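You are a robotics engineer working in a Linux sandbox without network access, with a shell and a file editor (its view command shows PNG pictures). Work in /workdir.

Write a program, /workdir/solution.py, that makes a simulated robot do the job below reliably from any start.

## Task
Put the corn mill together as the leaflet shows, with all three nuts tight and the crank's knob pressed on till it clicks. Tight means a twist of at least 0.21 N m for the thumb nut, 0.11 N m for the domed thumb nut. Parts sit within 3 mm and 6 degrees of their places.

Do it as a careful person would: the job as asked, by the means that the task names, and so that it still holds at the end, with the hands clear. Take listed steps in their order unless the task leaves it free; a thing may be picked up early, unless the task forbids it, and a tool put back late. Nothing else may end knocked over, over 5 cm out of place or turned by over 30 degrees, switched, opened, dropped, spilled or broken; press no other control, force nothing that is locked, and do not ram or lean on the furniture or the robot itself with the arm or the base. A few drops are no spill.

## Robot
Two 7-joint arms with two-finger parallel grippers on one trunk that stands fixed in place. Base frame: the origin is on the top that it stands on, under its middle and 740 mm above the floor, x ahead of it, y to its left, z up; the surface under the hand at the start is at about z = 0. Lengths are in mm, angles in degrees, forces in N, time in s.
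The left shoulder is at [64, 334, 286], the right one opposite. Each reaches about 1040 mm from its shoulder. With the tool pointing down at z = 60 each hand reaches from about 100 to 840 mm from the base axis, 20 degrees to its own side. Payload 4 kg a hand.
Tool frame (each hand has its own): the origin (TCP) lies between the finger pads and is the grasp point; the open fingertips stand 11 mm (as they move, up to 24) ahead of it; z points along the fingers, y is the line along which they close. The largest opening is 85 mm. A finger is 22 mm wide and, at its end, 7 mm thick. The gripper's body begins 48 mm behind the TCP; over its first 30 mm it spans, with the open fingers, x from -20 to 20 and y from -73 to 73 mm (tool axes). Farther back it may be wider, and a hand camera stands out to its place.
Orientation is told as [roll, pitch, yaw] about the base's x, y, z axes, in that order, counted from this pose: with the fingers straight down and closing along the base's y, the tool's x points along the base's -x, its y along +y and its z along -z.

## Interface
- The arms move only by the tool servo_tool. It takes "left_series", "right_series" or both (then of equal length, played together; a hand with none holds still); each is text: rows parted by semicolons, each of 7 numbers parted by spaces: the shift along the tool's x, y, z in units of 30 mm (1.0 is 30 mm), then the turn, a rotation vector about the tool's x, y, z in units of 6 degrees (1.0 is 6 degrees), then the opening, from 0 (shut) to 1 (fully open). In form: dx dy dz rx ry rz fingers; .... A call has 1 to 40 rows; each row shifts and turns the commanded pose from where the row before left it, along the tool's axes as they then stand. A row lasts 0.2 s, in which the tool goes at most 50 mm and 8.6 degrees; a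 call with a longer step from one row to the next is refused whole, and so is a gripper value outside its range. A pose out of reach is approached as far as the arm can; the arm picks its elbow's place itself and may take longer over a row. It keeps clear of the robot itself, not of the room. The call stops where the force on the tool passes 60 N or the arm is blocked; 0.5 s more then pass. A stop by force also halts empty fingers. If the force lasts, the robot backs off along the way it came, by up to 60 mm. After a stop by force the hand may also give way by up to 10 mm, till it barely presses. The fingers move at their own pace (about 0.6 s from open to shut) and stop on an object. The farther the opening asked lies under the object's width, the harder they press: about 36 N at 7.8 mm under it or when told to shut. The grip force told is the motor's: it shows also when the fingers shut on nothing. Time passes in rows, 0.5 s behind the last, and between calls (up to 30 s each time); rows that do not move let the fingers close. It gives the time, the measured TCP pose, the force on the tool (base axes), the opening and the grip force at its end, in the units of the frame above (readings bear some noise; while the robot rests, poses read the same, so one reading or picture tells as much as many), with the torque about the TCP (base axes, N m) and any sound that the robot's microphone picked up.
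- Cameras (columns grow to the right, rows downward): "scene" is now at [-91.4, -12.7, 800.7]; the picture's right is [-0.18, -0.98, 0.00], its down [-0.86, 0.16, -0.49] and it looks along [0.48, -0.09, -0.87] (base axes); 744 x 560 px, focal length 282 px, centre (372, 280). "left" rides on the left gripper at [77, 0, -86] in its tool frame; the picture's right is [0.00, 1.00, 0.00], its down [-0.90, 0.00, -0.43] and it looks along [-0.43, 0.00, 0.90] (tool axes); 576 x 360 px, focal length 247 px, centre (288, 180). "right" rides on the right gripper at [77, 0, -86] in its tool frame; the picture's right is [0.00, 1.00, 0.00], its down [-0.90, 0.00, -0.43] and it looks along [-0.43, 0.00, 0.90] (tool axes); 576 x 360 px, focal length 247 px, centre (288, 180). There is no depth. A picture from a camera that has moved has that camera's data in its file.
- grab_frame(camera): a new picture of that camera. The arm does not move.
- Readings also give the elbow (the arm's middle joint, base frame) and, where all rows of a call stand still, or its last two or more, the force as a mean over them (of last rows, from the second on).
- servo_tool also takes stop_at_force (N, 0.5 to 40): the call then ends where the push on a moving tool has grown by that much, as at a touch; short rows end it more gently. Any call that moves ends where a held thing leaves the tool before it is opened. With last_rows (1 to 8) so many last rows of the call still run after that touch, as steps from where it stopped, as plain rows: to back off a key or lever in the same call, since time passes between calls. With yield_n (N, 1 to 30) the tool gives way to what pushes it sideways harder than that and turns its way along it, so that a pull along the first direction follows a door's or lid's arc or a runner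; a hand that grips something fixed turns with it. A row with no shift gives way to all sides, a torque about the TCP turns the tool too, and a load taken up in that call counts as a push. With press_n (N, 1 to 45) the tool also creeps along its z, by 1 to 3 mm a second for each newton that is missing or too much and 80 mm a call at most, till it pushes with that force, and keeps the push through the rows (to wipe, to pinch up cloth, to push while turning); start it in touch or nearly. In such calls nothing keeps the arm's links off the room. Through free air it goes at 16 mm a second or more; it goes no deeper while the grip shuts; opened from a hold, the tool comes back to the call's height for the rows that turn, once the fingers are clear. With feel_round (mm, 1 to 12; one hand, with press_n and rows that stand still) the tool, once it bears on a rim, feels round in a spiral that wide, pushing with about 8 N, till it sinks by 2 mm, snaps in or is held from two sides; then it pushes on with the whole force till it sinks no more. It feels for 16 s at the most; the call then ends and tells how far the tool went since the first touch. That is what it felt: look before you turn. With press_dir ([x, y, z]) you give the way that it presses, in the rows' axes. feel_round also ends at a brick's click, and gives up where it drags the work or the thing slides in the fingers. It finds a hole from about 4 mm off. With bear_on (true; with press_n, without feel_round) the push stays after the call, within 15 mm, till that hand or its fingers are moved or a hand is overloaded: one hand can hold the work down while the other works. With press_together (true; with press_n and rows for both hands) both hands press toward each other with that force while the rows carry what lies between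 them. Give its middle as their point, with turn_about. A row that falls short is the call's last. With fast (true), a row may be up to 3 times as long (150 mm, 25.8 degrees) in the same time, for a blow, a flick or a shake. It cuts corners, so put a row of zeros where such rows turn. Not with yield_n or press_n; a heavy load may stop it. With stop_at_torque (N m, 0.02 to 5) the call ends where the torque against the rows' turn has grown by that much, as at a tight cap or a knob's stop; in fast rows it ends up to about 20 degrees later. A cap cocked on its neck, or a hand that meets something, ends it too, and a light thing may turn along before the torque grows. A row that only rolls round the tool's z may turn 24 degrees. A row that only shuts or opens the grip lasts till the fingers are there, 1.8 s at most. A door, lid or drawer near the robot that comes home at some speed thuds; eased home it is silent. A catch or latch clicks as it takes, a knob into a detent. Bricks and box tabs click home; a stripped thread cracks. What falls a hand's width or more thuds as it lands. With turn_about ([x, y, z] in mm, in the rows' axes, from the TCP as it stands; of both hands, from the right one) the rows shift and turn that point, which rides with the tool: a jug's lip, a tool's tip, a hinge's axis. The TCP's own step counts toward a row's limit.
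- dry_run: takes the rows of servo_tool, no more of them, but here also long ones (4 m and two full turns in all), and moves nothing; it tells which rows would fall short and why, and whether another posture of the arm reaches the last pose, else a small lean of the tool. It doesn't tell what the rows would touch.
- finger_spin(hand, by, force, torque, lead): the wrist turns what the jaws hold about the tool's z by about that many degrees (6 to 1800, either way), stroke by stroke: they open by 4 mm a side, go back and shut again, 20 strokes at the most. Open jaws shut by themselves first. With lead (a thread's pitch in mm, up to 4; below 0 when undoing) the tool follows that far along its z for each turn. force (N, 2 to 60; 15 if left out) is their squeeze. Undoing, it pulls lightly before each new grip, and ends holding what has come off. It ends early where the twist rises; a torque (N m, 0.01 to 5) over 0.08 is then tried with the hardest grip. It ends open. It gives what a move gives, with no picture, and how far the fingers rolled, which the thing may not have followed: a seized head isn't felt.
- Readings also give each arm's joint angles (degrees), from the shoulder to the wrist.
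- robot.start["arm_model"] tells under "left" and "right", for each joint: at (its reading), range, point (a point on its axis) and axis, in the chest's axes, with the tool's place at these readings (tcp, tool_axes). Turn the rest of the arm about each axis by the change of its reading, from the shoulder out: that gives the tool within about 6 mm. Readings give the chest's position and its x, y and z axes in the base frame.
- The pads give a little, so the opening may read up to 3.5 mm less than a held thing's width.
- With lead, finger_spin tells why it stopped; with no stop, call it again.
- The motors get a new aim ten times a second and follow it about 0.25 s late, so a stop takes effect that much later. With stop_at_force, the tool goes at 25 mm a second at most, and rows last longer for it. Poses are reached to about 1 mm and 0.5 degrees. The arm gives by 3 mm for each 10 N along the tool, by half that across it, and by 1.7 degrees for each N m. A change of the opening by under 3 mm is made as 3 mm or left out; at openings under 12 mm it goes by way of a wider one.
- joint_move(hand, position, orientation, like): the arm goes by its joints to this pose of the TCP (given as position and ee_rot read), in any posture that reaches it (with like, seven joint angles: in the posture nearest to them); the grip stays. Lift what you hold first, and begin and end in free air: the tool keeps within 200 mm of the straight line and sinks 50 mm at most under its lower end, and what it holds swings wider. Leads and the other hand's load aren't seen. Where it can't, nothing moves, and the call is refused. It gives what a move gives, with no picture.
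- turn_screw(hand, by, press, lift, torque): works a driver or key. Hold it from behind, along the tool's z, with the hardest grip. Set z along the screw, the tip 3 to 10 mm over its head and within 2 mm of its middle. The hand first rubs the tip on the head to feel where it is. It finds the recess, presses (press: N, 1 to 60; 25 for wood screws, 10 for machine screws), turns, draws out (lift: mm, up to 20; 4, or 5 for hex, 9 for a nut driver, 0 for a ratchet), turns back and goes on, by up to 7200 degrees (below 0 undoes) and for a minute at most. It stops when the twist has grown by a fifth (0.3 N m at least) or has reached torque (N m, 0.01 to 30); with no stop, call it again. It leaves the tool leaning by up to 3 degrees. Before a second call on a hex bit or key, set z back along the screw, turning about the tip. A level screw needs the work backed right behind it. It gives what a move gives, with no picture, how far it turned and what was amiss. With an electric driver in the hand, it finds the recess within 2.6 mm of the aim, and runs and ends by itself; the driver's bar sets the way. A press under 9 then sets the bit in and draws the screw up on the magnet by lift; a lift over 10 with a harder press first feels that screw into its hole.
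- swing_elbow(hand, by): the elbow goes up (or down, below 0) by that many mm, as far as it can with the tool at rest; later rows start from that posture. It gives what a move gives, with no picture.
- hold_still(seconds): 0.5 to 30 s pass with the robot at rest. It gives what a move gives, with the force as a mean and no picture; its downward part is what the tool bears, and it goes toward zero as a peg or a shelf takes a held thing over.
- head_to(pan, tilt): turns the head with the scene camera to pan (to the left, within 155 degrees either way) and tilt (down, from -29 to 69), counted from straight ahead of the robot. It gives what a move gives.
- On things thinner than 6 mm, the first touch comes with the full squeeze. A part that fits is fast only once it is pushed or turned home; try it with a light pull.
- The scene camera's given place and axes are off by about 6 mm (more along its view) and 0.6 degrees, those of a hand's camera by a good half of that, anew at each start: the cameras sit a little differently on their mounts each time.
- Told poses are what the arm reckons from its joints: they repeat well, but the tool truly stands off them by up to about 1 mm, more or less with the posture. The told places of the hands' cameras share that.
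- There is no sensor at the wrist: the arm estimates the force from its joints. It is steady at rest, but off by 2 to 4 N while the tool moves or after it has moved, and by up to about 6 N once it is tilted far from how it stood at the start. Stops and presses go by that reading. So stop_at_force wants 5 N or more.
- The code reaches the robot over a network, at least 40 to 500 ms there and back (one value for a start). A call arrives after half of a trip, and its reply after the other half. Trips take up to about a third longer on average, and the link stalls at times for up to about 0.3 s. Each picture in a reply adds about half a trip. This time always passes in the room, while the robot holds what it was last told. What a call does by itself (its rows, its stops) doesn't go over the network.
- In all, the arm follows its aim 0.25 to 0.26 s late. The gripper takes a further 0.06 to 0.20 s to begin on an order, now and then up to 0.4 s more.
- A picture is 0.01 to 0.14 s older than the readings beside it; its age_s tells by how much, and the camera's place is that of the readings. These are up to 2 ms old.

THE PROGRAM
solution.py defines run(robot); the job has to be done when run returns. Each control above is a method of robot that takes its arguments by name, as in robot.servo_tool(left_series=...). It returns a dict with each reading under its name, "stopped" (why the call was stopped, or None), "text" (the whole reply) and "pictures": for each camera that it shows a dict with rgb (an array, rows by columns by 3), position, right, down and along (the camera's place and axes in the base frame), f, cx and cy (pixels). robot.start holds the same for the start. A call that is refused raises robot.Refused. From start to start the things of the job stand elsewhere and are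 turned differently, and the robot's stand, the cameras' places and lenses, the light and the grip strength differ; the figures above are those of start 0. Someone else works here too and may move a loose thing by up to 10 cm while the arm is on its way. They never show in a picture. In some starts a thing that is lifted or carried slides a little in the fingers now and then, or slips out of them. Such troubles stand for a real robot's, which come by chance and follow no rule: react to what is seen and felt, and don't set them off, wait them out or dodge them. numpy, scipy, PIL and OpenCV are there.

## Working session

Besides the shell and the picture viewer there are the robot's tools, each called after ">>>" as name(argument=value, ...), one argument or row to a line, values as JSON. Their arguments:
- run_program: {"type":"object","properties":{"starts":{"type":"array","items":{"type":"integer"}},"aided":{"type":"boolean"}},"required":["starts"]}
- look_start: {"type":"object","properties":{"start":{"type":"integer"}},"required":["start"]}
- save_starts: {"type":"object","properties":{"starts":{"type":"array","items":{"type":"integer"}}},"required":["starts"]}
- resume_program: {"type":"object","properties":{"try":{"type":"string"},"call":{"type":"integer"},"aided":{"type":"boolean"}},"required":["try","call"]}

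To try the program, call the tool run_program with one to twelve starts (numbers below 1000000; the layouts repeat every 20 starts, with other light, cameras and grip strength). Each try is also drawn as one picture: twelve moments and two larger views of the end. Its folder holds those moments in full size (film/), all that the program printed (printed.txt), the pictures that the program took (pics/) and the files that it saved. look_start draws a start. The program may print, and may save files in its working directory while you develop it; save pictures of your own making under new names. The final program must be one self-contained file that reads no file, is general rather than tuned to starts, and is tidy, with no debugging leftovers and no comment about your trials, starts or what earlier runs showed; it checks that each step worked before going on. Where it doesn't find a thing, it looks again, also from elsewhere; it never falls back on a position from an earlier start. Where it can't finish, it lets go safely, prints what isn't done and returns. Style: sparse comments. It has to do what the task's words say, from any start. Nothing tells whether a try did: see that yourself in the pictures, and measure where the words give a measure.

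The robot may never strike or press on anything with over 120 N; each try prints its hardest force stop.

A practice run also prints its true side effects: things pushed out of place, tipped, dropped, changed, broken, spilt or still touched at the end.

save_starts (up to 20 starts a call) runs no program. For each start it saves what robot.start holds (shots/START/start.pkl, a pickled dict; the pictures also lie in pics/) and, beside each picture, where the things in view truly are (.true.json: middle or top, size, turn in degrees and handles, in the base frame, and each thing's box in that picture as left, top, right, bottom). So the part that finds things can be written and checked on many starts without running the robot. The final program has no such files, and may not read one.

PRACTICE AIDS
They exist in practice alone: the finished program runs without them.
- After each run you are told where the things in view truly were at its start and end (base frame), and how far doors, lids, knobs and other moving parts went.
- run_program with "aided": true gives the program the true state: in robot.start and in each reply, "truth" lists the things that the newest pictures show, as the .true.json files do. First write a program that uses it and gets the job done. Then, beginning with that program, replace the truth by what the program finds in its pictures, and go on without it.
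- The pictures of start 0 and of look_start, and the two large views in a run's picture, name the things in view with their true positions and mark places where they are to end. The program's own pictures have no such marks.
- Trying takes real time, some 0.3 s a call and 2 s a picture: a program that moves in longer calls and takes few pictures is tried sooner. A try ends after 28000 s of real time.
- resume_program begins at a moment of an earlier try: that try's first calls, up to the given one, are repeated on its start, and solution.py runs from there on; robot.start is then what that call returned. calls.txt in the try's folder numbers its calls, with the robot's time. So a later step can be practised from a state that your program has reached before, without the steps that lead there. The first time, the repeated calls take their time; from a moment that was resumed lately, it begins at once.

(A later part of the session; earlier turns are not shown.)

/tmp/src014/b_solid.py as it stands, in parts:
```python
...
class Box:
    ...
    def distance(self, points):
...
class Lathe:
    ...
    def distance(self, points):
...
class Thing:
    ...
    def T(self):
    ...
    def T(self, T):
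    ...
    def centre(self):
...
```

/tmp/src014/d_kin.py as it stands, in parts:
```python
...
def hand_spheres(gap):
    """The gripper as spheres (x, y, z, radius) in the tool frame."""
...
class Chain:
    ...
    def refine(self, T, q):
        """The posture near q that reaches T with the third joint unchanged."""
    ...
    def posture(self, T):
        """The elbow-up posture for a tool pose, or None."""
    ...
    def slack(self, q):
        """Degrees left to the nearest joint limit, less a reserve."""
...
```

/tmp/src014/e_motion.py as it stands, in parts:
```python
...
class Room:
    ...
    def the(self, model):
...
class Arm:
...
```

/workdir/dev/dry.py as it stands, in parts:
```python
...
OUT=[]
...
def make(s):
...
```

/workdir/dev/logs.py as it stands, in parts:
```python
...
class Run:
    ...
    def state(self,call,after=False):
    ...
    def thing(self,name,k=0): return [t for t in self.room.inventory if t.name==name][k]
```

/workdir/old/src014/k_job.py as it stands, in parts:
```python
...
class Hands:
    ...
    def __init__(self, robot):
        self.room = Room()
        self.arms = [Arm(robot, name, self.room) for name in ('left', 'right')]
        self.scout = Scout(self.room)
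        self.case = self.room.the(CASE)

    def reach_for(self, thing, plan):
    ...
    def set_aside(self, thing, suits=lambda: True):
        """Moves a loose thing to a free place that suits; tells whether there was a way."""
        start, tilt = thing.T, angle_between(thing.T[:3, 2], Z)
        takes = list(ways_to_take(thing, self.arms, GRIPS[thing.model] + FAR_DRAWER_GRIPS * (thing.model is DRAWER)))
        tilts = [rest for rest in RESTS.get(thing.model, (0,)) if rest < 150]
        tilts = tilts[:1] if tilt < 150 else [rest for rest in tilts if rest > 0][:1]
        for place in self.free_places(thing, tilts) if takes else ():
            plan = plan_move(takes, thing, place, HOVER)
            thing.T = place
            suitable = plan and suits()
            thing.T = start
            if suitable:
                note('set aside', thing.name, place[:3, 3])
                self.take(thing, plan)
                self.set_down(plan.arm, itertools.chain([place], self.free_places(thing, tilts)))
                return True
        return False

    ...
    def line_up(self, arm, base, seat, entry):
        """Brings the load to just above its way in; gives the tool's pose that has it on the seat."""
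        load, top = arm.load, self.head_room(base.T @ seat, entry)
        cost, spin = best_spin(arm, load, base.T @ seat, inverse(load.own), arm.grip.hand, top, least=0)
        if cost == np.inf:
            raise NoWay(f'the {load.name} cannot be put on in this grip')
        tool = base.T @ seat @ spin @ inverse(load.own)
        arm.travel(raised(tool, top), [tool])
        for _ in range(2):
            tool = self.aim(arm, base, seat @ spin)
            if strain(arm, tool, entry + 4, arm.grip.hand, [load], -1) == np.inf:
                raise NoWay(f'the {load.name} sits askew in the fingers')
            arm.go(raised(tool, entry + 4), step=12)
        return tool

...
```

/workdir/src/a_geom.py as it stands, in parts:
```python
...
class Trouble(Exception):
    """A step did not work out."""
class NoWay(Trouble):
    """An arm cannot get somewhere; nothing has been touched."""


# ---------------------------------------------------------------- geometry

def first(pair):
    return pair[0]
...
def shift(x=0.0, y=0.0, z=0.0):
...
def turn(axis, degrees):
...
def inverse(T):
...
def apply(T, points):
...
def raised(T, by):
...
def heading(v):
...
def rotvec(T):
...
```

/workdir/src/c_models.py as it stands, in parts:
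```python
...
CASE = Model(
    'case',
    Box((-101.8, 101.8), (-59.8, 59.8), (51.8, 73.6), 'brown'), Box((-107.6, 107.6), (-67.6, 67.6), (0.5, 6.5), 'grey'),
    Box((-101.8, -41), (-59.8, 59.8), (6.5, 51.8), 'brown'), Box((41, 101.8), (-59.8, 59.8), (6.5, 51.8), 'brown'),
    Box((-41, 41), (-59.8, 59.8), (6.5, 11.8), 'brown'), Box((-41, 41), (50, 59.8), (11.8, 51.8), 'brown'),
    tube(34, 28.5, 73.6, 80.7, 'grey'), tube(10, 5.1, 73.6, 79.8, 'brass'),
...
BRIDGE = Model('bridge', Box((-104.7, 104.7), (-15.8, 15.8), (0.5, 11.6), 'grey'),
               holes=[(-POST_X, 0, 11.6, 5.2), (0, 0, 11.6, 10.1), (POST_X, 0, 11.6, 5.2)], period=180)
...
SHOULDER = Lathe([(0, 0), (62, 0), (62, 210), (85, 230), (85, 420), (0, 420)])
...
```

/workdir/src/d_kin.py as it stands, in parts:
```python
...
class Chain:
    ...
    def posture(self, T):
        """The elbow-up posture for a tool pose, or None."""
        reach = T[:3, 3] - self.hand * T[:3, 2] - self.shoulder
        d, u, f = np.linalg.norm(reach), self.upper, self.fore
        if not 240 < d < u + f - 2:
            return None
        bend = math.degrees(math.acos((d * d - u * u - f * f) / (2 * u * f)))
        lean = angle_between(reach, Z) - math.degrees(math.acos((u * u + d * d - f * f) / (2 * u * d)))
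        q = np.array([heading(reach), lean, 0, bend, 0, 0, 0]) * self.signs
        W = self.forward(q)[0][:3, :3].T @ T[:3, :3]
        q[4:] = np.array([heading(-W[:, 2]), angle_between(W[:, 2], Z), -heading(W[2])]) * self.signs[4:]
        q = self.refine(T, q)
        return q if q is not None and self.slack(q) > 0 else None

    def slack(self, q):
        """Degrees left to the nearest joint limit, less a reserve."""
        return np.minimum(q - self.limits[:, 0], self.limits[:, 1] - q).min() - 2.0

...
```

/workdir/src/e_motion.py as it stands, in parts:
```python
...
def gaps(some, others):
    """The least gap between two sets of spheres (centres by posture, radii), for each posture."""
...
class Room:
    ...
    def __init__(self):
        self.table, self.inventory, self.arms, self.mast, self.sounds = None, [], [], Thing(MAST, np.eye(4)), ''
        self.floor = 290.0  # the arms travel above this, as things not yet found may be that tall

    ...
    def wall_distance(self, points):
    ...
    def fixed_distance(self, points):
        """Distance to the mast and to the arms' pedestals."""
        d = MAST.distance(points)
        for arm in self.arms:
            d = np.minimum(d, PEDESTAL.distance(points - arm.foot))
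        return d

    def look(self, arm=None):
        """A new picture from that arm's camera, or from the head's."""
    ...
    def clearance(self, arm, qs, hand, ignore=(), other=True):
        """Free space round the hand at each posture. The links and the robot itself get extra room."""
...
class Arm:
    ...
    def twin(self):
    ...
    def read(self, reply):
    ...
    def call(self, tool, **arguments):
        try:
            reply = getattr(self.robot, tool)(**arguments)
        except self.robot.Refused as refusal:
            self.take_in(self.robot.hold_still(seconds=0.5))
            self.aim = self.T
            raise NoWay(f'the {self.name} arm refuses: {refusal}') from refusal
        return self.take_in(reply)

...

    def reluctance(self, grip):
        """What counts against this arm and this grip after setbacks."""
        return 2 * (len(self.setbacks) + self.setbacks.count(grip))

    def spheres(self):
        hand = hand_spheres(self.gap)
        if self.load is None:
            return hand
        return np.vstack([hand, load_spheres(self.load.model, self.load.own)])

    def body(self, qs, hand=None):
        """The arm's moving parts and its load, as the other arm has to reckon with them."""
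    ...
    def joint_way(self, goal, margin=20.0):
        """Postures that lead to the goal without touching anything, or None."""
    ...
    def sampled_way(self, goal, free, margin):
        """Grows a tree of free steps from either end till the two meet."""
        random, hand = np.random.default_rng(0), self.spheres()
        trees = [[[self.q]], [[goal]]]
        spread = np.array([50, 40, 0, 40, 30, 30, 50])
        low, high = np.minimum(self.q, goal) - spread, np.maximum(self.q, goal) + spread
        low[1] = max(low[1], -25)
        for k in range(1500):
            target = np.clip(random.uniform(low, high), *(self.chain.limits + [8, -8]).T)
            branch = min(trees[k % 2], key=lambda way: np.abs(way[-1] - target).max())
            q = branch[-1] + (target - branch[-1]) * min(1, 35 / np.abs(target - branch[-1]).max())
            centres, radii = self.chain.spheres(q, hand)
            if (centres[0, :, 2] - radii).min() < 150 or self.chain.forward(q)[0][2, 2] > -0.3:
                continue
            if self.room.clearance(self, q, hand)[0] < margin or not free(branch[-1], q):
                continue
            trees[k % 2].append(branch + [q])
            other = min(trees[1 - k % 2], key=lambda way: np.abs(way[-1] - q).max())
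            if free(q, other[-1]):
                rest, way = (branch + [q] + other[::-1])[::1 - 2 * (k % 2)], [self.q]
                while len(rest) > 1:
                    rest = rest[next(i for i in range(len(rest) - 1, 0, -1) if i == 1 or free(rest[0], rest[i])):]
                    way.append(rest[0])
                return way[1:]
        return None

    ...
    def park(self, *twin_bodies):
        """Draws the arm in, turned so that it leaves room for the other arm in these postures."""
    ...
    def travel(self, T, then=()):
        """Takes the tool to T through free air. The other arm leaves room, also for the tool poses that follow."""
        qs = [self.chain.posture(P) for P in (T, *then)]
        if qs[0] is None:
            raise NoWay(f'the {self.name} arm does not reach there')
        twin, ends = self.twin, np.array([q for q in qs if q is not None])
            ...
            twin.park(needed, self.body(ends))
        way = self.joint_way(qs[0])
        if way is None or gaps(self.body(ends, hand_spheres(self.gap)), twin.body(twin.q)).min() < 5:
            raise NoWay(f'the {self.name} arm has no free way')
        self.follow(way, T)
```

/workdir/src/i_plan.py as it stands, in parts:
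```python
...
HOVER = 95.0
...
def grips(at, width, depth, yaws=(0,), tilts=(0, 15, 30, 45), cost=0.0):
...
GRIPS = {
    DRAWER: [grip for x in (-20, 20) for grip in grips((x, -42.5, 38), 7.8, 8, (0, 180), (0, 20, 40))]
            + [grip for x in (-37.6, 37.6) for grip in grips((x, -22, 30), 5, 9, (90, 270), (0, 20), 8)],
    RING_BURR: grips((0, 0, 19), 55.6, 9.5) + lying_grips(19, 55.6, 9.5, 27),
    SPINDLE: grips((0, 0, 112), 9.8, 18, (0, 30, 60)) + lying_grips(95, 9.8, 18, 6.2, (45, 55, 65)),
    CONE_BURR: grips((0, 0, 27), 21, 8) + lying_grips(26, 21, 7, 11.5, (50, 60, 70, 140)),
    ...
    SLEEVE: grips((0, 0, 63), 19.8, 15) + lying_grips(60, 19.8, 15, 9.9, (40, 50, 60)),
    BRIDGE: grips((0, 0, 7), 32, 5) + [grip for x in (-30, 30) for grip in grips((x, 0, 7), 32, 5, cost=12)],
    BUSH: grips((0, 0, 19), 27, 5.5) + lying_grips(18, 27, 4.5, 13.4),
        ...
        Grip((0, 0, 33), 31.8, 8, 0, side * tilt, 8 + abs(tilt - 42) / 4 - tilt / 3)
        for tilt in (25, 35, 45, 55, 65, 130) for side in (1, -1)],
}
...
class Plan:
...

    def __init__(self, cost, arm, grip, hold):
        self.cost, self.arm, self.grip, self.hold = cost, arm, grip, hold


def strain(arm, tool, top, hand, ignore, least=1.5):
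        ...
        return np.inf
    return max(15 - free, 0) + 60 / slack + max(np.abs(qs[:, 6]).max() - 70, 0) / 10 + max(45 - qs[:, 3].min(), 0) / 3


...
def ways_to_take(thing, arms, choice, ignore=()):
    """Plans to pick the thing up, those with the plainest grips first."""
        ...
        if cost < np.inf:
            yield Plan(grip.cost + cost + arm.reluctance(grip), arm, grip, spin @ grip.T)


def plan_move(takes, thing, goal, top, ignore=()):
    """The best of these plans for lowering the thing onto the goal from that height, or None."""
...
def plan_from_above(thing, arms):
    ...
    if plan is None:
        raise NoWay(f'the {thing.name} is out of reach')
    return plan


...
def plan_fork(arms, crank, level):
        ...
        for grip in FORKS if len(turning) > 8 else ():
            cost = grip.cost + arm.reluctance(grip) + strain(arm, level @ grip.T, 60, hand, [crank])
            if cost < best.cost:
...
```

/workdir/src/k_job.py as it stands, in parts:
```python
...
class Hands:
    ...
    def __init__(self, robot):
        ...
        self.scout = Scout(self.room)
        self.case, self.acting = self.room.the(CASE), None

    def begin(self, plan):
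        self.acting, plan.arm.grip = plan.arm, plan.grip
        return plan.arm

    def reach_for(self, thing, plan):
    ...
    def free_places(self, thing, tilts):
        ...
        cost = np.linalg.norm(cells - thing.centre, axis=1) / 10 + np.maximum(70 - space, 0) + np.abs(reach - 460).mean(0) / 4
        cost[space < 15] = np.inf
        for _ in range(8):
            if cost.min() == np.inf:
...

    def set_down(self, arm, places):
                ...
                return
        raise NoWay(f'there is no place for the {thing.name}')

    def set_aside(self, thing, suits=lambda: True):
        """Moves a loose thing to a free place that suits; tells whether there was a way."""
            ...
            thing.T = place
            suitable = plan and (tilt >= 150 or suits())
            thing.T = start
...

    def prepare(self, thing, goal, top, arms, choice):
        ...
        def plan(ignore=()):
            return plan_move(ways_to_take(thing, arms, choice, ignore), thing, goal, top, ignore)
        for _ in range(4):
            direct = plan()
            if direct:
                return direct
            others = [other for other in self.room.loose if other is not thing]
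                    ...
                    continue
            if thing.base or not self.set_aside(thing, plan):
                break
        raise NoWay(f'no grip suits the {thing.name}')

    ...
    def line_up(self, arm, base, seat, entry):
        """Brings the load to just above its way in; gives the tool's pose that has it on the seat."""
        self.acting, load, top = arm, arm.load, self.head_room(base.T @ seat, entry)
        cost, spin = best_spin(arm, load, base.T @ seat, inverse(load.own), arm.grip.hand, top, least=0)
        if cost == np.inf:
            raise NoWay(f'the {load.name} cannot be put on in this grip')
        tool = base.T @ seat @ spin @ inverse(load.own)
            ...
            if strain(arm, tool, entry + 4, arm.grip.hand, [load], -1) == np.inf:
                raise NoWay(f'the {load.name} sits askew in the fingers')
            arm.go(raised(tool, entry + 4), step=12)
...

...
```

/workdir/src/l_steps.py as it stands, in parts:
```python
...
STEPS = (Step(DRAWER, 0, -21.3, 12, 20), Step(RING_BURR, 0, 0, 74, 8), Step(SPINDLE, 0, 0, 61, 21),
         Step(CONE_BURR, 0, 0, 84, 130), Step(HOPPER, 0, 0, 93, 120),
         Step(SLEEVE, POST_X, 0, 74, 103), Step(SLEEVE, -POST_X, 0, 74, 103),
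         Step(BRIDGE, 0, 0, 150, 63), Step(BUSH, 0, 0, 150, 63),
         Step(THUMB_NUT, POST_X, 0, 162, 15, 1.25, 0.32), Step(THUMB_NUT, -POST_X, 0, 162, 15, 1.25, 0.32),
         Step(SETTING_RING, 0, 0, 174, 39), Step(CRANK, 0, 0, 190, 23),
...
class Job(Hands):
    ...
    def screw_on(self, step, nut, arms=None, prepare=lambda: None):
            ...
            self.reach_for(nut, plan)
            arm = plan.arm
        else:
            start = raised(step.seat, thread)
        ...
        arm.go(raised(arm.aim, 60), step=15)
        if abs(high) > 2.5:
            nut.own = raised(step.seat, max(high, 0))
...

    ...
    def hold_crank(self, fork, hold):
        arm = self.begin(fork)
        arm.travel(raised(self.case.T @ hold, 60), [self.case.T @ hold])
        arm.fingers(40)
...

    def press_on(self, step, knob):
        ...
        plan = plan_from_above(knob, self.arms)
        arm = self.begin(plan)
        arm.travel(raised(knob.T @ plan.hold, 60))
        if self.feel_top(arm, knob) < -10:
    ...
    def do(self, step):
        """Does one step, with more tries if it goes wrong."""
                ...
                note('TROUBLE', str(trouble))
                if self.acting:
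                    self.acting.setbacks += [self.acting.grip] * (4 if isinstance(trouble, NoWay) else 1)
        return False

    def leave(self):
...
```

View /workdir/shots/14/pics/000_scene.png

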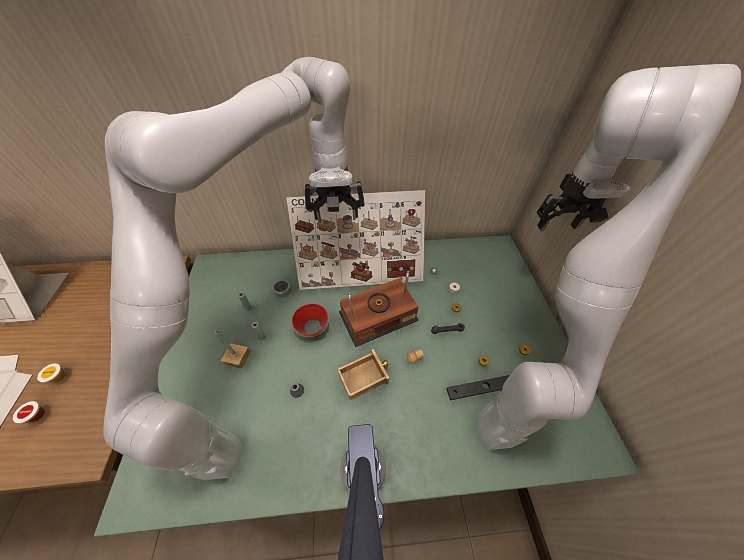

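```bash
cd /workdir; export OMP_NUM_THREADS=1 OPENBLAS_NUM_THREADS=1; cat > /tmp/why.py <<'E'
def why(arm,tool,top,hand,ignore):
    room=arm.room
    if (apply(tool, hand[:, :3])[:, 2] - hand[:, 3]).min() < 0.3: return 'table'
    lim=arm.chain.limits.copy(); arm.chain.limits=lim*2+np.array([-9,9])
    qs=[arm.chain.posture(raised(tool,h)) for h in (0,top/2,top)]; arm.chain.limits=lim
    if any(q is None for q in qs): return 'reach%s'%''.join('01'[q is None] for q in qs)
    qs=np.array(qs); sl=np.minimum(qs-lim[:,0],lim[:,1]-qs).min(0)
    if sl.min()<5: return 'j%d(%.0f)'%(sl.argmin()+1,sl.min())
    c,r=arm.chain.spheres(qs,hand); L=len(r)-len(hand); r[:L]+=5
    d={'wall':room.wall_distance(c)-10,'fixed':room.fixed_distance(c)-12,'twin':SHOULDER.distance(c-arm.twin.foot)}
    for t in room.things:
        if t not in ignore: d[t.name]=t.distance(c)
    d={k:((v-r)[:,3:].min(),(v-r)[:,3:].min(0).argmin()+3) for k,v in d.items()}
    d['self']=gaps((c[:,L:],r[L:]),(c[:,:5],r[:5]-8)).min(),0
    k=min(d,key=d.get); return '%s%.0f@%d'%(k,*d[k])
E
cat > /tmp/f.py <<'E'
exec(open('/workdir/dev/dry.py').read().split("if __name__")[0]); exec(open('/tmp/why.py').read())
for s in 8,14:
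    sim,job=make(s); b=job.room.the(BRIDGE); print(s,b.centre,heading(b.T[:,0]),job.room.wall_distance(b.centre))
    for x in (-60,0,60):
      for a in job.arms:
        print(x,a.name,' '.join('%d:%s/%s'%(g.tilt,*[why(a,b.T@turn(Z,k)@g.T,HOVER,g.hand,job.room.loose) for k in (0,180)]) for g in grips((x,0,7),32,5,tilts=(0,15,30,45))))
E
python /tmp/f.py; tail -n 3 /tmp/d1.txt | cut -c1-700
```

```text
8 [ 221.   -449.      6.05] -8.0 83.54415837957413
-60 left 0:reach111/reach111 15:reach111/reach111 -15:reach111/reach111 30:reach111/reach111 -30:reach111/reach111 45:reach111/reach111 -45:reach111/reach111
-60 right 0:reach111/j4(3) 15:reach111/wall-9@117 -15:reach110/reach111 30:reach111/wall-12@117 -30:j7(-2)/reach111 45:reach111/wall-20@12 -45:j7(-2)/reach111
0 left 0:reach111/reach111 15:reach111/reach111 -15:reach111/reach111 30:reach111/reach111 -30:reach111/reach111 45:reach111/reach111 -45:reach111/reach111
0 right 0:reach110/reach110 15:reach111/wall-1@117 -15:j7(3)/reach111 30:reach111/wall-4@117 -30:j7(0)/reach111 45:reach111/wall-12@12 -45:j7(-1)/reach111
60 left 0:reach111/reach111 15:reach111/reach111 -15:reach111/reach111 30:reach111/reach111 -30:reach111/reach111 45:reach111/reach111 -45:reach111/reach111
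60 right 0:j4(3)/reach111 15:reach111/reach110 -15:j7(4)/reach111 30:reach111/wall-7@5 -30:j7(1)/reach111 45:reach111/wall-13@5 -45:j7(0)/reach111
14 [ 161.   -341.      6.05] 96.00000000000001 285.31952197947203
-60 left 0:reach111/j7(-2) 15:reach111/j7(-1) -15:twin-39@12/j7(-3) 30:reach111/fixed5@45 -30:twin-35@14/reach111 45:reach111/j5(1) -45:j7(1)/reach111
-60 right 0:reach111/reach111 15:reach111/reach111 -15:reach111/reach111 30:j4(4)/reach110 -30:reach111/reach111 45:wall-83@5/fixed11@21 -45:reach111/reach111
0 left 0:twin-39@11/j7(-2) 15:reach111/j7(-1) -15:twin-35@126/reach111 30:reach111/j7(4) -30:twin-38@126/reach111 45:reach111/j5(2) -45:j7(-2)/reach111
0 right 0:reach111/reach111 15:reach111/reach111 -15:reach111/reach111 30:reach111/reach111 -30:reach111/reach111 45:wall-77@5/reach010 -45:reach010/j7(-4)
60 left 0:twin-38@126/reach111 15:twin-43@11/j7(-2) -15:twin-36@126/reach111 30:reach111/j7(1) -30:twin-8@124/reach111 45:reach111/j5(4) -45:j7(-3)/reach111
60 right 0:reach111/reach111 15:reach111/reach111 -15:reach111/reach111 30:reach111/reach111 -30:reach110/j7(-5) 45:reach111/reach111 -45:j7(-3)/j7(-4)
drawer: the left arm has no free way
sleeve: the right arm has no free way
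7 [] 271s 96 5540 <set aside crank [-287.1  -49.     0. ]> crank:l-15/7 <TROUBLE the left arm has no free way> drawe:r40/18 ring :l15/7 spind:r0/1 cone :l30/16 hoppe:r30/11 sleev:r0/1 <TROUBLE the right arm has no free way> sleev:r15/14 sleev:r30/14 bridg:r0/3 bush:r0/2 thumb:l0/24 thumb:r0/8 setti:r0/2 <crank yaw 0> crank:r0/3 <fork right 21.2 45> <set aside domed nut [ 472.7 -221.1    0. ]> domed:r0/1 domed:l0/5 <set aside knob [ 519.6 -298.8    0. ]> knob:r45/17 knob:r0/1
```

```bash
cd /workdir; export OMP_NUM_THREADS=1 OPENBLAS_NUM_THREADS=1; pkill -f dry.py; cat > /tmp/f.py <<'E'
exec(open('/workdir/dev/logs.py').read())
import collections
F=collections.defaultdict(list)
for name in '014_start1','014_start6':
    R=Run(name)
    for c in range(2,len(R.log)):
        e=R.state(c)
        for a in R.job.arms:
            if e['tool']=='grab_frame' and a.name==e['args']['camera']: F[a.load.name if a.load else 'none'].append(a.force[2])
for k,v in F.items(): print(k,np.round(np.median(v),1),len(v))
E
python /tmp/f.py
cat > /tmp/g.py <<'E'
exec(open('/workdir/dev/dry.py').read().split("if __name__")[0])
tr=Arm.travel
def travel(self,T,then=()):
    t0=time.time()
    try: tr(self,T,then)
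    except NoWay:
        q=self.chain.posture(T); h=self.spheres()
        print('NOWAY %.0fs'%(time.time()-t0),self.name,self.q.round(),q.round(),T[:3,3].round(),'twin',self.twin.q.round(),'clear',self.room.clearance(self,np.array([self.q,q]),h),self.room.clearance(self,np.array([self.q,q]),h,other=False),
          [gaps(self.body(self.chain.posture(P),hand_spheres(self.gap)),self.twin.body(self.twin.q)).round() for P in (T,*then)],flush=True)
        raise
    if time.time()-t0>4: print('slow %.0f'%(time.time()-t0),self.name,self.q.round(),flush=True)
Arm.travel=travel
s=int(sys.argv[1]); sim,job=make(s); job.scout.catch_up=lambda n:None
for a in job.arms: a.park()
for step in STEPS[:int(sys.argv[2])]: job.do(step)
print(*OUT)
E
(timeout 500 python /tmp/g.py 7 7 > /tmp/d1.txt 2>&1 & timeout 500 python /tmp/g.py 2 10 > /tmp/d2.txt 2>&1; wait); cat /tmp/d1.txt /tmp/d2.txt
```

```text
none -0.2 256
drawer 0.4 8
ring burr -0.5 6
spindle -0.2 6
cone burr -1.0 6
hopper -0.4 6
sleeve 0.4 12
bridge 0.2 6
bush 0.4 6
thumb nut 0.7 12
setting ring -0.1 6
crank 0.9 6
domed nut -0.2 9
knob -0.4 6
NOWAY 8s left [ 76.  28.   0. 110.  -5.  27.  14.] [132.  27.   0. 113.  -2.  25.   5.] [-258.  -19.  124.] twin [   0.  -22.    0.  100.    0.  102. -120.] clear [57.17  4.68] [57.17  4.68] [array([314.])]
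drawer: the left arm has no free way
slow 6 left [132.  27.   0. 113.  -2.  25.   5.]
slow 9 left [ 45.  29.   0.  86. -16.  70. -70.]
slow 21 right [ 59.  34.  -0.  95. -25.  71. -41.]
NOWAY 29s right [ 21.  19.  -0.  90. -30.  78. -71.] [ 76.  35.  -0.  84.  -0.  61. -67.] [185. 170. 167.] twin [ 30. -22.   0. 100.   0. 102. -71.] clear [ 60.   -55.41] [60.   49.92] [array([-40.]), array([-5.])]
sleeve: the right arm has no free way
slow 31 right [ 67.  38.  -0.  81. -16.  67. -66.]
slow 31 right [ 72.  33.  -0.  96. -40.  38. -98.]
<set aside crank [-287.1  -49.     0. ]> crank:l-15/7 <TROUBLE the left arm has no free way> drawe:r40/18 ring :l15/7 spind:r0/1 cone :l30/16 hoppe:r30/11 sleev:r0/1 <TROUBLE the right arm has no free way> sleev:r15/14 sleev:r30/14
NOWAY 0s left [  0. -22.   0. 100.   0. 102.  55.] [ 72.  58.   0.  49. -16.  74. -89.] [ 188. -324.  124.] twin [  0. -22.   0. 100.   0. 102.  39.] clear [ 60.   -57.77] [60.   23.05] [array([-43.]), array([15.])]
thumb nut: the left arm has no free way
<set aside thumb nut [208.9 -53.2   0. ]> thumb:l0/4 drawe:r20/8 ring :r45/17 spind:l15/8 cone :l30/11 hoppe:r-30/10 sleev:l0/1 sleev:l0/2 bridg:l0/2 bush:r0/1 <set aside thumb nut [ 143.4 -141.6    0. ]> thumb:l15/8 <TROUBLE the left arm has no free way> <set aside thumb nut [ 143.4 -141.6    0. ]> thumb:r45/18 thumb:l0/9
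```

View /workdir/shots/7/pics/000_scene.png

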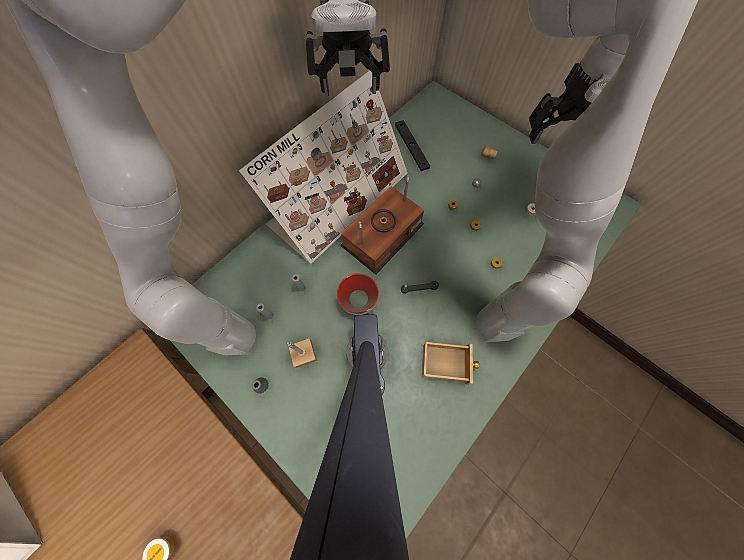

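```bash
cd /workdir; python - <<'E'
def sub(f,a,b,n=1):
    s=open(f).read(); assert s.count(a)>=1,(f,a); assert n==0 or s.count(a)==n,(f,a,s.count(a)); open(f,'w').write(s.replace(a,b))
def cut(f,a,b,new):
    s=open(f).read(); i=s.index(a); j=s.index(b,i) if b else len(s); open(f,'w').write(s[:i]+new+s[j:])
sub('src/a_geom.py','''    """An arm cannot get somewhere; nothing has been touched."""
''','''    """An arm cannot get somewhere; nothing has been touched."""


class NoPlan(Trouble):
    """No arm and no grip will do."""
''')
f='src/d_kin.py'
sub(f,'''        q = self.refine(T, q)
        return q if q is not None and self.slack(q) > 0 else None
''','''        q = self.refine(T, q)
        if q is not None and abs(q[6]) > self.limits[6, 1] - 15:  # the elbow swings out to relieve the wrist
            swung = [self.refine(T, q + [0, 0, by, 0, 0, 0, 0]) for by in (-20, 20)]
            q = max([q] + [other for other in swung if other is not None], key=self.slack)
        return q if q is not None and self.slack(q) > 0 else None
''')
f='src/e_motion.py'
cut(f,'    def reluctance','    def spheres','''    def reluctance(self, tool):
        """What counts against a tool pose after setbacks thereabouts; too many bar it."""
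        cost = sum(2 + 2 * (np.linalg.norm(rotvec(inverse(T) @ tool)) < 20) for T in self.setbacks
                   if np.linalg.norm((T - tool)[:2, 3]) < 60)
        return cost if cost < 16 else np.inf

''')
sub(f,"range(1500)","range(600)")
sub(f,'''        self.floor = 290.0''','''        self.errand = None  # the arm that set out last, and where to
        self.floor = 290.0''')
sub(f,'''        qs = [self.chain.posture(P) for P in (T, *then)]
''','''        self.room.errand, qs = (self, T), [self.chain.posture(P) for P in (T, *then)]
''')
sub(f,'''        way = self.joint_way(qs[0])
        if way is None or gaps(self.body(ends, hand_spheres(self.gap)), twin.body(twin.q)).min() < 5:
''','''        way = gaps(self.body(ends, hand_spheres(self.gap)), twin.body(twin.q)).min() > 5 and self.joint_way(qs[0])
        if not way:
''')
f='src/i_plan.py'
sub(f," + arm.reluctance(grip), arm, grip",", arm, grip")
sub(f,"grip.cost + arm.reluctance(grip) + strain","grip.cost + strain")
sub(f,'''    return max(15 - free, 0) + 60 / slack + max(np.abs(qs[:, 6]).max() - 70, 0) / 10 + max(45 - qs[:, 3].min(), 0) / 3
''','''    crowding = max(280 - np.linalg.norm((tool[:3, 3] - arm.twin.foot)[:2]), 0) / 8
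    return (max(15 - free, 0) + 60 / slack + max(np.abs(qs[:, 6]).max() - 70, 0) / 10 + max(45 - qs[:, 3].min(), 0) / 3
            + crowding + arm.reluctance(tool))
''')
sub(f,"raise NoWay(f'the {thing.name} is out of reach')","raise NoPlan(f'the {thing.name} is out of reach')")
sub(f,"""[grip for x in (-30, 30) for grip in grips((x, 0, 7), 32, 5, cost=12)]""","""[grip for x in (-58, 58) for grip in grips((x, 0, 7), 32, 5, cost=15)]""")
sub(f,"for tilt in (25, 35, 45, 55, 65, 130)","for tilt in (25, 35, 45, 55, 65, 83, 130)")
f='src/k_job.py'
sub(f,'''        self.case, self.acting = self.room.the(CASE), None

    def begin(self, plan):
        self.acting, plan.arm.grip = plan.arm, plan.grip
        return plan.arm
''','''        self.case = self.room.the(CASE)
''')
sub(f,"        arm = self.begin(plan)\n","        arm, plan.arm.grip = plan.arm, plan.grip\n")
sub(f,"self.acting, load, top = arm, arm.load,","load, top = arm.load,")
sub(f,"suitable = plan and (tilt >= 150 or suits())","suitable = plan and suits()")
sub(f,"        cost[space < 15] = np.inf\n","        cost += np.maximum(150 - cells[:, 0], 0) / 3\n        cost[space < 15] = np.inf\n")
sub(f,'''            return plan_move(ways_to_take(thing, arms, choice, ignore), thing, goal, top, ignore)
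''','''            return plan_move(ways_to_take(thing, arms, choice, ignore), thing, goal, top, ignore)

        def can_be_stood_up():
            return plan_move(ways_to_take(thing, self.arms, GRIPS[thing.model]), thing, shift(*thing.centre[:2]), HOVER)
''')
sub(f,"if thing.base or not self.set_aside(thing, plan):","if thing.base or not (self.set_aside(thing, plan) or self.set_aside(thing, can_be_stood_up)):")
sub(f,"raise NoWay(f'no grip suits","raise NoPlan(f'no grip suits")
sub(f,"raise NoWay(f'there is no place","raise NoPlan(f'there is no place")
sub(f,"raise NoWay(f'the {load.name} cannot be put on","raise NoPlan(f'the {load.name} cannot be put on")
sub(f,"raise NoWay(f'the {load.name} sits askew","raise Trouble(f'the {load.name} sits askew")
f='src/l_steps.py'
sub(f,"raise NoWay(","raise NoPlan(",0)
sub(f,"        arm = self.begin(fork)\n","        arm = fork.arm\n")
sub(f,"        arm = self.begin(plan)\n","        arm = plan.arm\n")
sub(f,"if abs(high) > 2.5:","if abs(high) > 3:")
sub(f,'''        for arm in self.arms:
            arm.setbacks = []
        for attempt in range(8):
            self.acting = None
''','''        self.weigh(None)
        for attempt in range(8):
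''')
sub(f,'''                if self.acting:
                    self.acting.setbacks += [self.acting.grip] * (4 if isinstance(trouble, NoWay) else 1)
        return False
''','''                self.weigh(trouble)
        return False

    def weigh(self, trouble):
        """Holds the trouble against the pose last made for; where no pose is left, all get a new chance."""
        if trouble is None or isinstance(trouble, NoPlan):
            for arm in self.arms:
                arm.setbacks = []
        elif self.room.errand:
            arm, T = self.room.errand
            arm.setbacks += [T] * (4 if isinstance(trouble, NoWay) else 1)
        self.room.errand = None
''')
E
cat dev/layouts.py | head -30; python - <<'E'
import pickle
L=pickle.load(open('/workdir/dev/layouts.pkl','rb')); print(len(L),[len(L[k]) for k in L] if isinstance(L,dict) else [len(l) for l in L]); print(L[0][:2])
E
```

```text
"""Complete truth for each layout, as far as it is known."""
exec(open('/workdir/dev/svy.py').read())
import os
def collect():
    out={}
    for s in range(20):
        st,tr=shot(s); items=list(tr)
        for d in sorted(glob.glob('/workdir/runs/*')):
            n=int(d.split('start')[-1])
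            if n%20!=s or not os.path.exists(d+'/log.pkl'): continue
            D=pickle.load(open(d+'/log.pkl','rb'))
            if not isinstance(D,dict) or D.get('state'): continue
            try: log=load_calls(d,D)
            except Exception: continue
            lim=D['states'][0]['call'] if D.get('states') else len(log)
            for e in log[:lim]:
                items+= (e.get('reply',e).get('truth') or [])
        th=[]
        for t in items:
            if t['name'] in NAMES and not any(o['name']==t['name'] and (t['name'] not in('sleeve','thumb nut') or np.linalg.norm(np.array(o['centre'])-t['centre'])<10) for o in th): th.append(t)
        out[s]=th; print(s,len(th),flush=True)
    pickle.dump(out,open('/workdir/dev/layouts.pkl','wb'))
if __name__=='__main__': collect()
20 [17, 17, 16, 16, 16, 17, 17, 17, 16, 17, 17, 16, 16, 16, 16, 16, 16, 17, 16, 16]
[{'name': 'corn mill case', 'centre': [357.0, -110.0, 88.0], 'size': [216.0, 136.0, 176.0], 'yaw': 163.0, 'tilt': 0, 'foot_top_z': [0.0, 176.0], 'box': [472, 0, 576, 168]}, {'name': 'meal drawer', 'centre': [201.0, 141.0, 22.0], 'size': [92.0, 131.0, 44.0], 'yaw': 153.0, 'tilt': 0, 'foot_top_z': [0.0, 44.0]}]
```

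```bash
cd /workdir && ls -la . src dev runs 2>/dev/null | head -100 && wc -l src/*.py dev/*.py && df -h /workdir | tail -1 && du -sh runs
```

```text
.:
total 9312
drwxr-xr-x  9 agent agent    4096 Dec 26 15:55 .
drwxr-xr-x 22 root  root     4096 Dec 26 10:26 ..
drwxr-xr-x  2 agent agent    4096 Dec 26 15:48 dev
-rw-r--r--  1 agent agent 2440337 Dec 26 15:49 m.png
-rw-r--r--  1 agent agent 3264330 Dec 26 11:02 m0.png
-rw-r--r--  1 agent agent 3677947 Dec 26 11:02 m1.png
drwxr-xr-x  3 agent agent    4096 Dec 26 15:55 old
drwxr-xr-x  2 agent agent    4096 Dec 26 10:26 pics
drwxr-xr-x 51 agent agent    4096 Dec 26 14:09 runs
drwxr-xr-x 22 agent agent    4096 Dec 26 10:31 shots
-rw-r--r--  1 agent agent     764 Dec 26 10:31 show2.py
-rw-r--r--  1 agent agent     451 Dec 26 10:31 show_truth.py
-rw-r--r--  1 agent agent  102404 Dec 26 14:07 solution.py
drwxr-xr-x  2 agent agent    4096 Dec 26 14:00 src
drwxr-xr-x  3 agent agent    4096 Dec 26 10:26 start0

dev:
total 41424
drwxr-xr-x 2 agent agent     4096 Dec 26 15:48 .
drwxr-xr-x 9 agent agent     4096 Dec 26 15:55 ..
-rw-r--r-- 1 agent agent     1893 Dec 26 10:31 base.py
-rw-r--r-- 1 agent agent      983 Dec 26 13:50 build.py
-rw-r--r-- 1 agent agent     3464 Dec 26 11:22 bundle.pkl
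-rw-r--r-- 1 agent agent     4228 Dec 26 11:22 bundle.py
-rw-r--r-- 1 agent agent      742 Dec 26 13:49 chk_survey.py
-rw-r--r-- 1 agent agent      993 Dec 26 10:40 crops.py
-rw-r--r-- 1 agent agent     3085 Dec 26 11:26 data.py
-rw-r--r-- 1 agent agent     3631 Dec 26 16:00 dry.py
-rw-r--r-- 1 agent agent     1553 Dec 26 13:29 fake.py
-rw-r--r-- 1 agent agent     1492 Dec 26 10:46 grid.py
-rw-r--r-- 1 agent agent     3303 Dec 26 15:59 harness.py
-rw-r--r-- 1 agent agent 42166477 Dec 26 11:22 ims.pkl
-rw-r--r-- 1 agent agent     1173 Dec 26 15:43 inhand.py
-rw-r--r-- 1 agent agent     2228 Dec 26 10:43 kin.py
-rw-r--r-- 1 agent agent    48627 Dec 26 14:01 layouts.pkl
-rw-r--r-- 1 agent agent     1097 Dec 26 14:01 layouts.py
-rw-r--r-- 1 agent agent      629 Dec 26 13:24 lib.py
-rw-r--r-- 1 agent agent     1725 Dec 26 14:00 logs.py
-rw-r--r-- 1 agent agent      207 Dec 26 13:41 mon.sh
-rw-r--r-- 1 agent agent      983 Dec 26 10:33 mont.py
-rw-r--r-- 1 agent agent     3075 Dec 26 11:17 params.py
-rw-r--r-- 1 agent agent     1544 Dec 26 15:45 refusals.py
-rw-r--r-- 1 agent agent     2979 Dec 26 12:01 run_aided.py
-rw-r--r-- 1 agent agent      987 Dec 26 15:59 run_dev.py
-rw-r--r-- 1 agent agent      805 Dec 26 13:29 run_scout.py
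-rw-r--r-- 1 agent agent     4748 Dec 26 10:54 run_side.py
-rw-r--r-- 1 agent agent     2190 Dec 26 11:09 run_survey.py
-rw-r--r-- 1 agent agent      291 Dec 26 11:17 show_ims.py
-rw-r--r-- 1 agent agent      935 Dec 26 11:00 side.py
-rw-r--r-- 1 agent agent     1362 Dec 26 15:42 slides.py
-rw-r--r-- 1 agent agent     1250 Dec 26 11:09 survey_core.py
-rw-r--r-- 1 agent agent      823 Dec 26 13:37 svy.py
-rw-r--r-- 1 agent agent     1890 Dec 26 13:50 t_boost.py
-rw-r--r-- 1 agent agent     1757 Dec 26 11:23 t_col.py
-rw-r--r-- 1 agent agent      654 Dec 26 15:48 t_crank.py
-rw-r--r-- 1 agent agent      882 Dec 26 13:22 t_dr.py
-rw-r--r-- 1 agent agent     2104 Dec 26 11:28 t_find.py
-rw-r--r-- 1 agent agent      703 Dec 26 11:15 t_fit.py
-rw-r--r-- 1 agent agent     1139 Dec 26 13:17 t_ident.py
-rw-r--r-- 1 agent agent      350 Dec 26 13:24 t_leaf.py
-rw-r--r-- 1 agent agent      737 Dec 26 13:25 t_leaf2.py
-rw-r--r-- 1 agent agent     1174 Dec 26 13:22 t_map.py
-rw-r--r-- 1 agent agent     2684 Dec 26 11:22 t_pads.py
-rw-r--r-- 1 agent agent      647 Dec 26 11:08 t_park.py
-rw-r--r-- 1 agent agent     1789 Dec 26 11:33 t_plan.py
-rw-r--r-- 1 agent agent     1186 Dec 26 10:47 t_table.py
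-rw-r--r-- 1 agent agent      497 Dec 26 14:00 tl.py

runs:
total 204
drwxr-xr-x 51 agent agent 4096 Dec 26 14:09 .
drwxr-xr-x  9 agent agent 4096 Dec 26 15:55 ..
drwxr-xr-x  3 agent agent 4096 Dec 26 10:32 002_start10
drwxr-xr-x  4 agent agent 4096 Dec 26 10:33 003_start0
drwxr-xr-x  4 agent agent 4096 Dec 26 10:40 004_start3
drwxr-xr-x  4 agent agent 4096 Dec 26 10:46 005_start0
drwxr-xr-x  4 agent agent 4096 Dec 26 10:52 006_start15
drwxr-xr-x  4 agent agent 4096 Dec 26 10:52 006_start2
drwxr-xr-x  4 agent agent 4096 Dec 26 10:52 006_start7
drwxr-xr-x  4 agent agent 4096 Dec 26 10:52 006_start9
drwxr-xr-x  4 agent agent 4096 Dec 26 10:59 007_start10
drwxr-xr-x  4 agent agent 4096 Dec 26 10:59 007_start6
drwxr-xr-x  4 agent agent 4096 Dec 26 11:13 008_start15
drwxr-xr-x  4 agent agent 4096 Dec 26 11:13 008_start2
drwxr-xr-x  4 agent agent 4096 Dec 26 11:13 008_start7
drwxr-xr-x  4 agent agent 4096 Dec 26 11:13 008_start9
drwxr-xr-x  4 agent agent 4096 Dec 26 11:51 009_start13
drwxr-xr-x  4 agent agent 4096 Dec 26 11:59 010_start10
drwxr-xr-x  4 agent agent 4096 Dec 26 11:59 010_start13
drwxr-xr-x  4 agent agent 4096 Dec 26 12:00 010_start17
drwxr-xr-x  4 agent agent 4096 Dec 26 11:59 010_start2
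drwxr-xr-x  4 agent agent 4096 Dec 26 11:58 010_start5
drwxr-xr-x  4 agent agent 4096 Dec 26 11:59 010_start9
drwxr-xr-x  4 agent agent 4096 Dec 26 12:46 011_start10
drwxr-xr-x  4 agent agent 4096 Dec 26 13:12 011_start13
drwxr-xr-x  4 agent agent 4096 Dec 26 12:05 011_start2
drwxr-xr-x  4 agent agent 4096 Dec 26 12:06 011_start9
drwxr-xr-x  4 agent agent 4096 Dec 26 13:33 012_start0
    93 src/a_geom.py
   181 src/b_solid.py
    49 src/c_models.py
   102 src/d_kin.py
   297 src/e_motion.py
   102 src/f_view.py
   103 src/g_fit.py
   257 src/h_find.py
   148 src/i_plan.py
   228 src/j_scout.py
   238 src/k_job.py
   290 src/l_steps.py
    53 dev/base.py
    13 dev/build.py
    68 dev/bundle.py
    11 dev/chk_survey.py
    21 dev/crops.py
    52 dev/data.py
    70 dev/dry.py
    22 dev/fake.py
    25 dev/grid.py
    47 dev/harness.py
    22 dev/inhand.py
    50 dev/kin.py
    23 dev/layouts.py
    13 dev/lib.py
    31 dev/logs.py
    17 dev/mont.py
    27 dev/params.py
    22 dev/refusals.py
    50 dev/run_aided.py
    20 dev/run_dev.py
    19 dev/run_scout.py
    87 dev/run_side.py
    41 dev/run_survey.py
     5 dev/show_ims.py
    20 dev/side.py
    22 dev/slides.py
    32 dev/survey_core.py
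    14 dev/svy.py
    32 dev/t_boost.py
    26 dev/t_col.py
    10 dev/t_crank.py
    13 dev/t_dr.py
    28 dev/t_find.py
    13 dev/t_fit.py
    14 dev/t_ident.py
     5 dev/t_leaf.py
    12 dev/t_leaf2.py
    17 dev/t_map.py
    48 dev/t_pads.py
    16 dev/t_park.py
    25 dev/t_plan.py
    22 dev/t_table.py
     7 dev/tl.py
  3273 total
/dev/vda        252G  3.1G   79G   4% /
1.6G	runs
```

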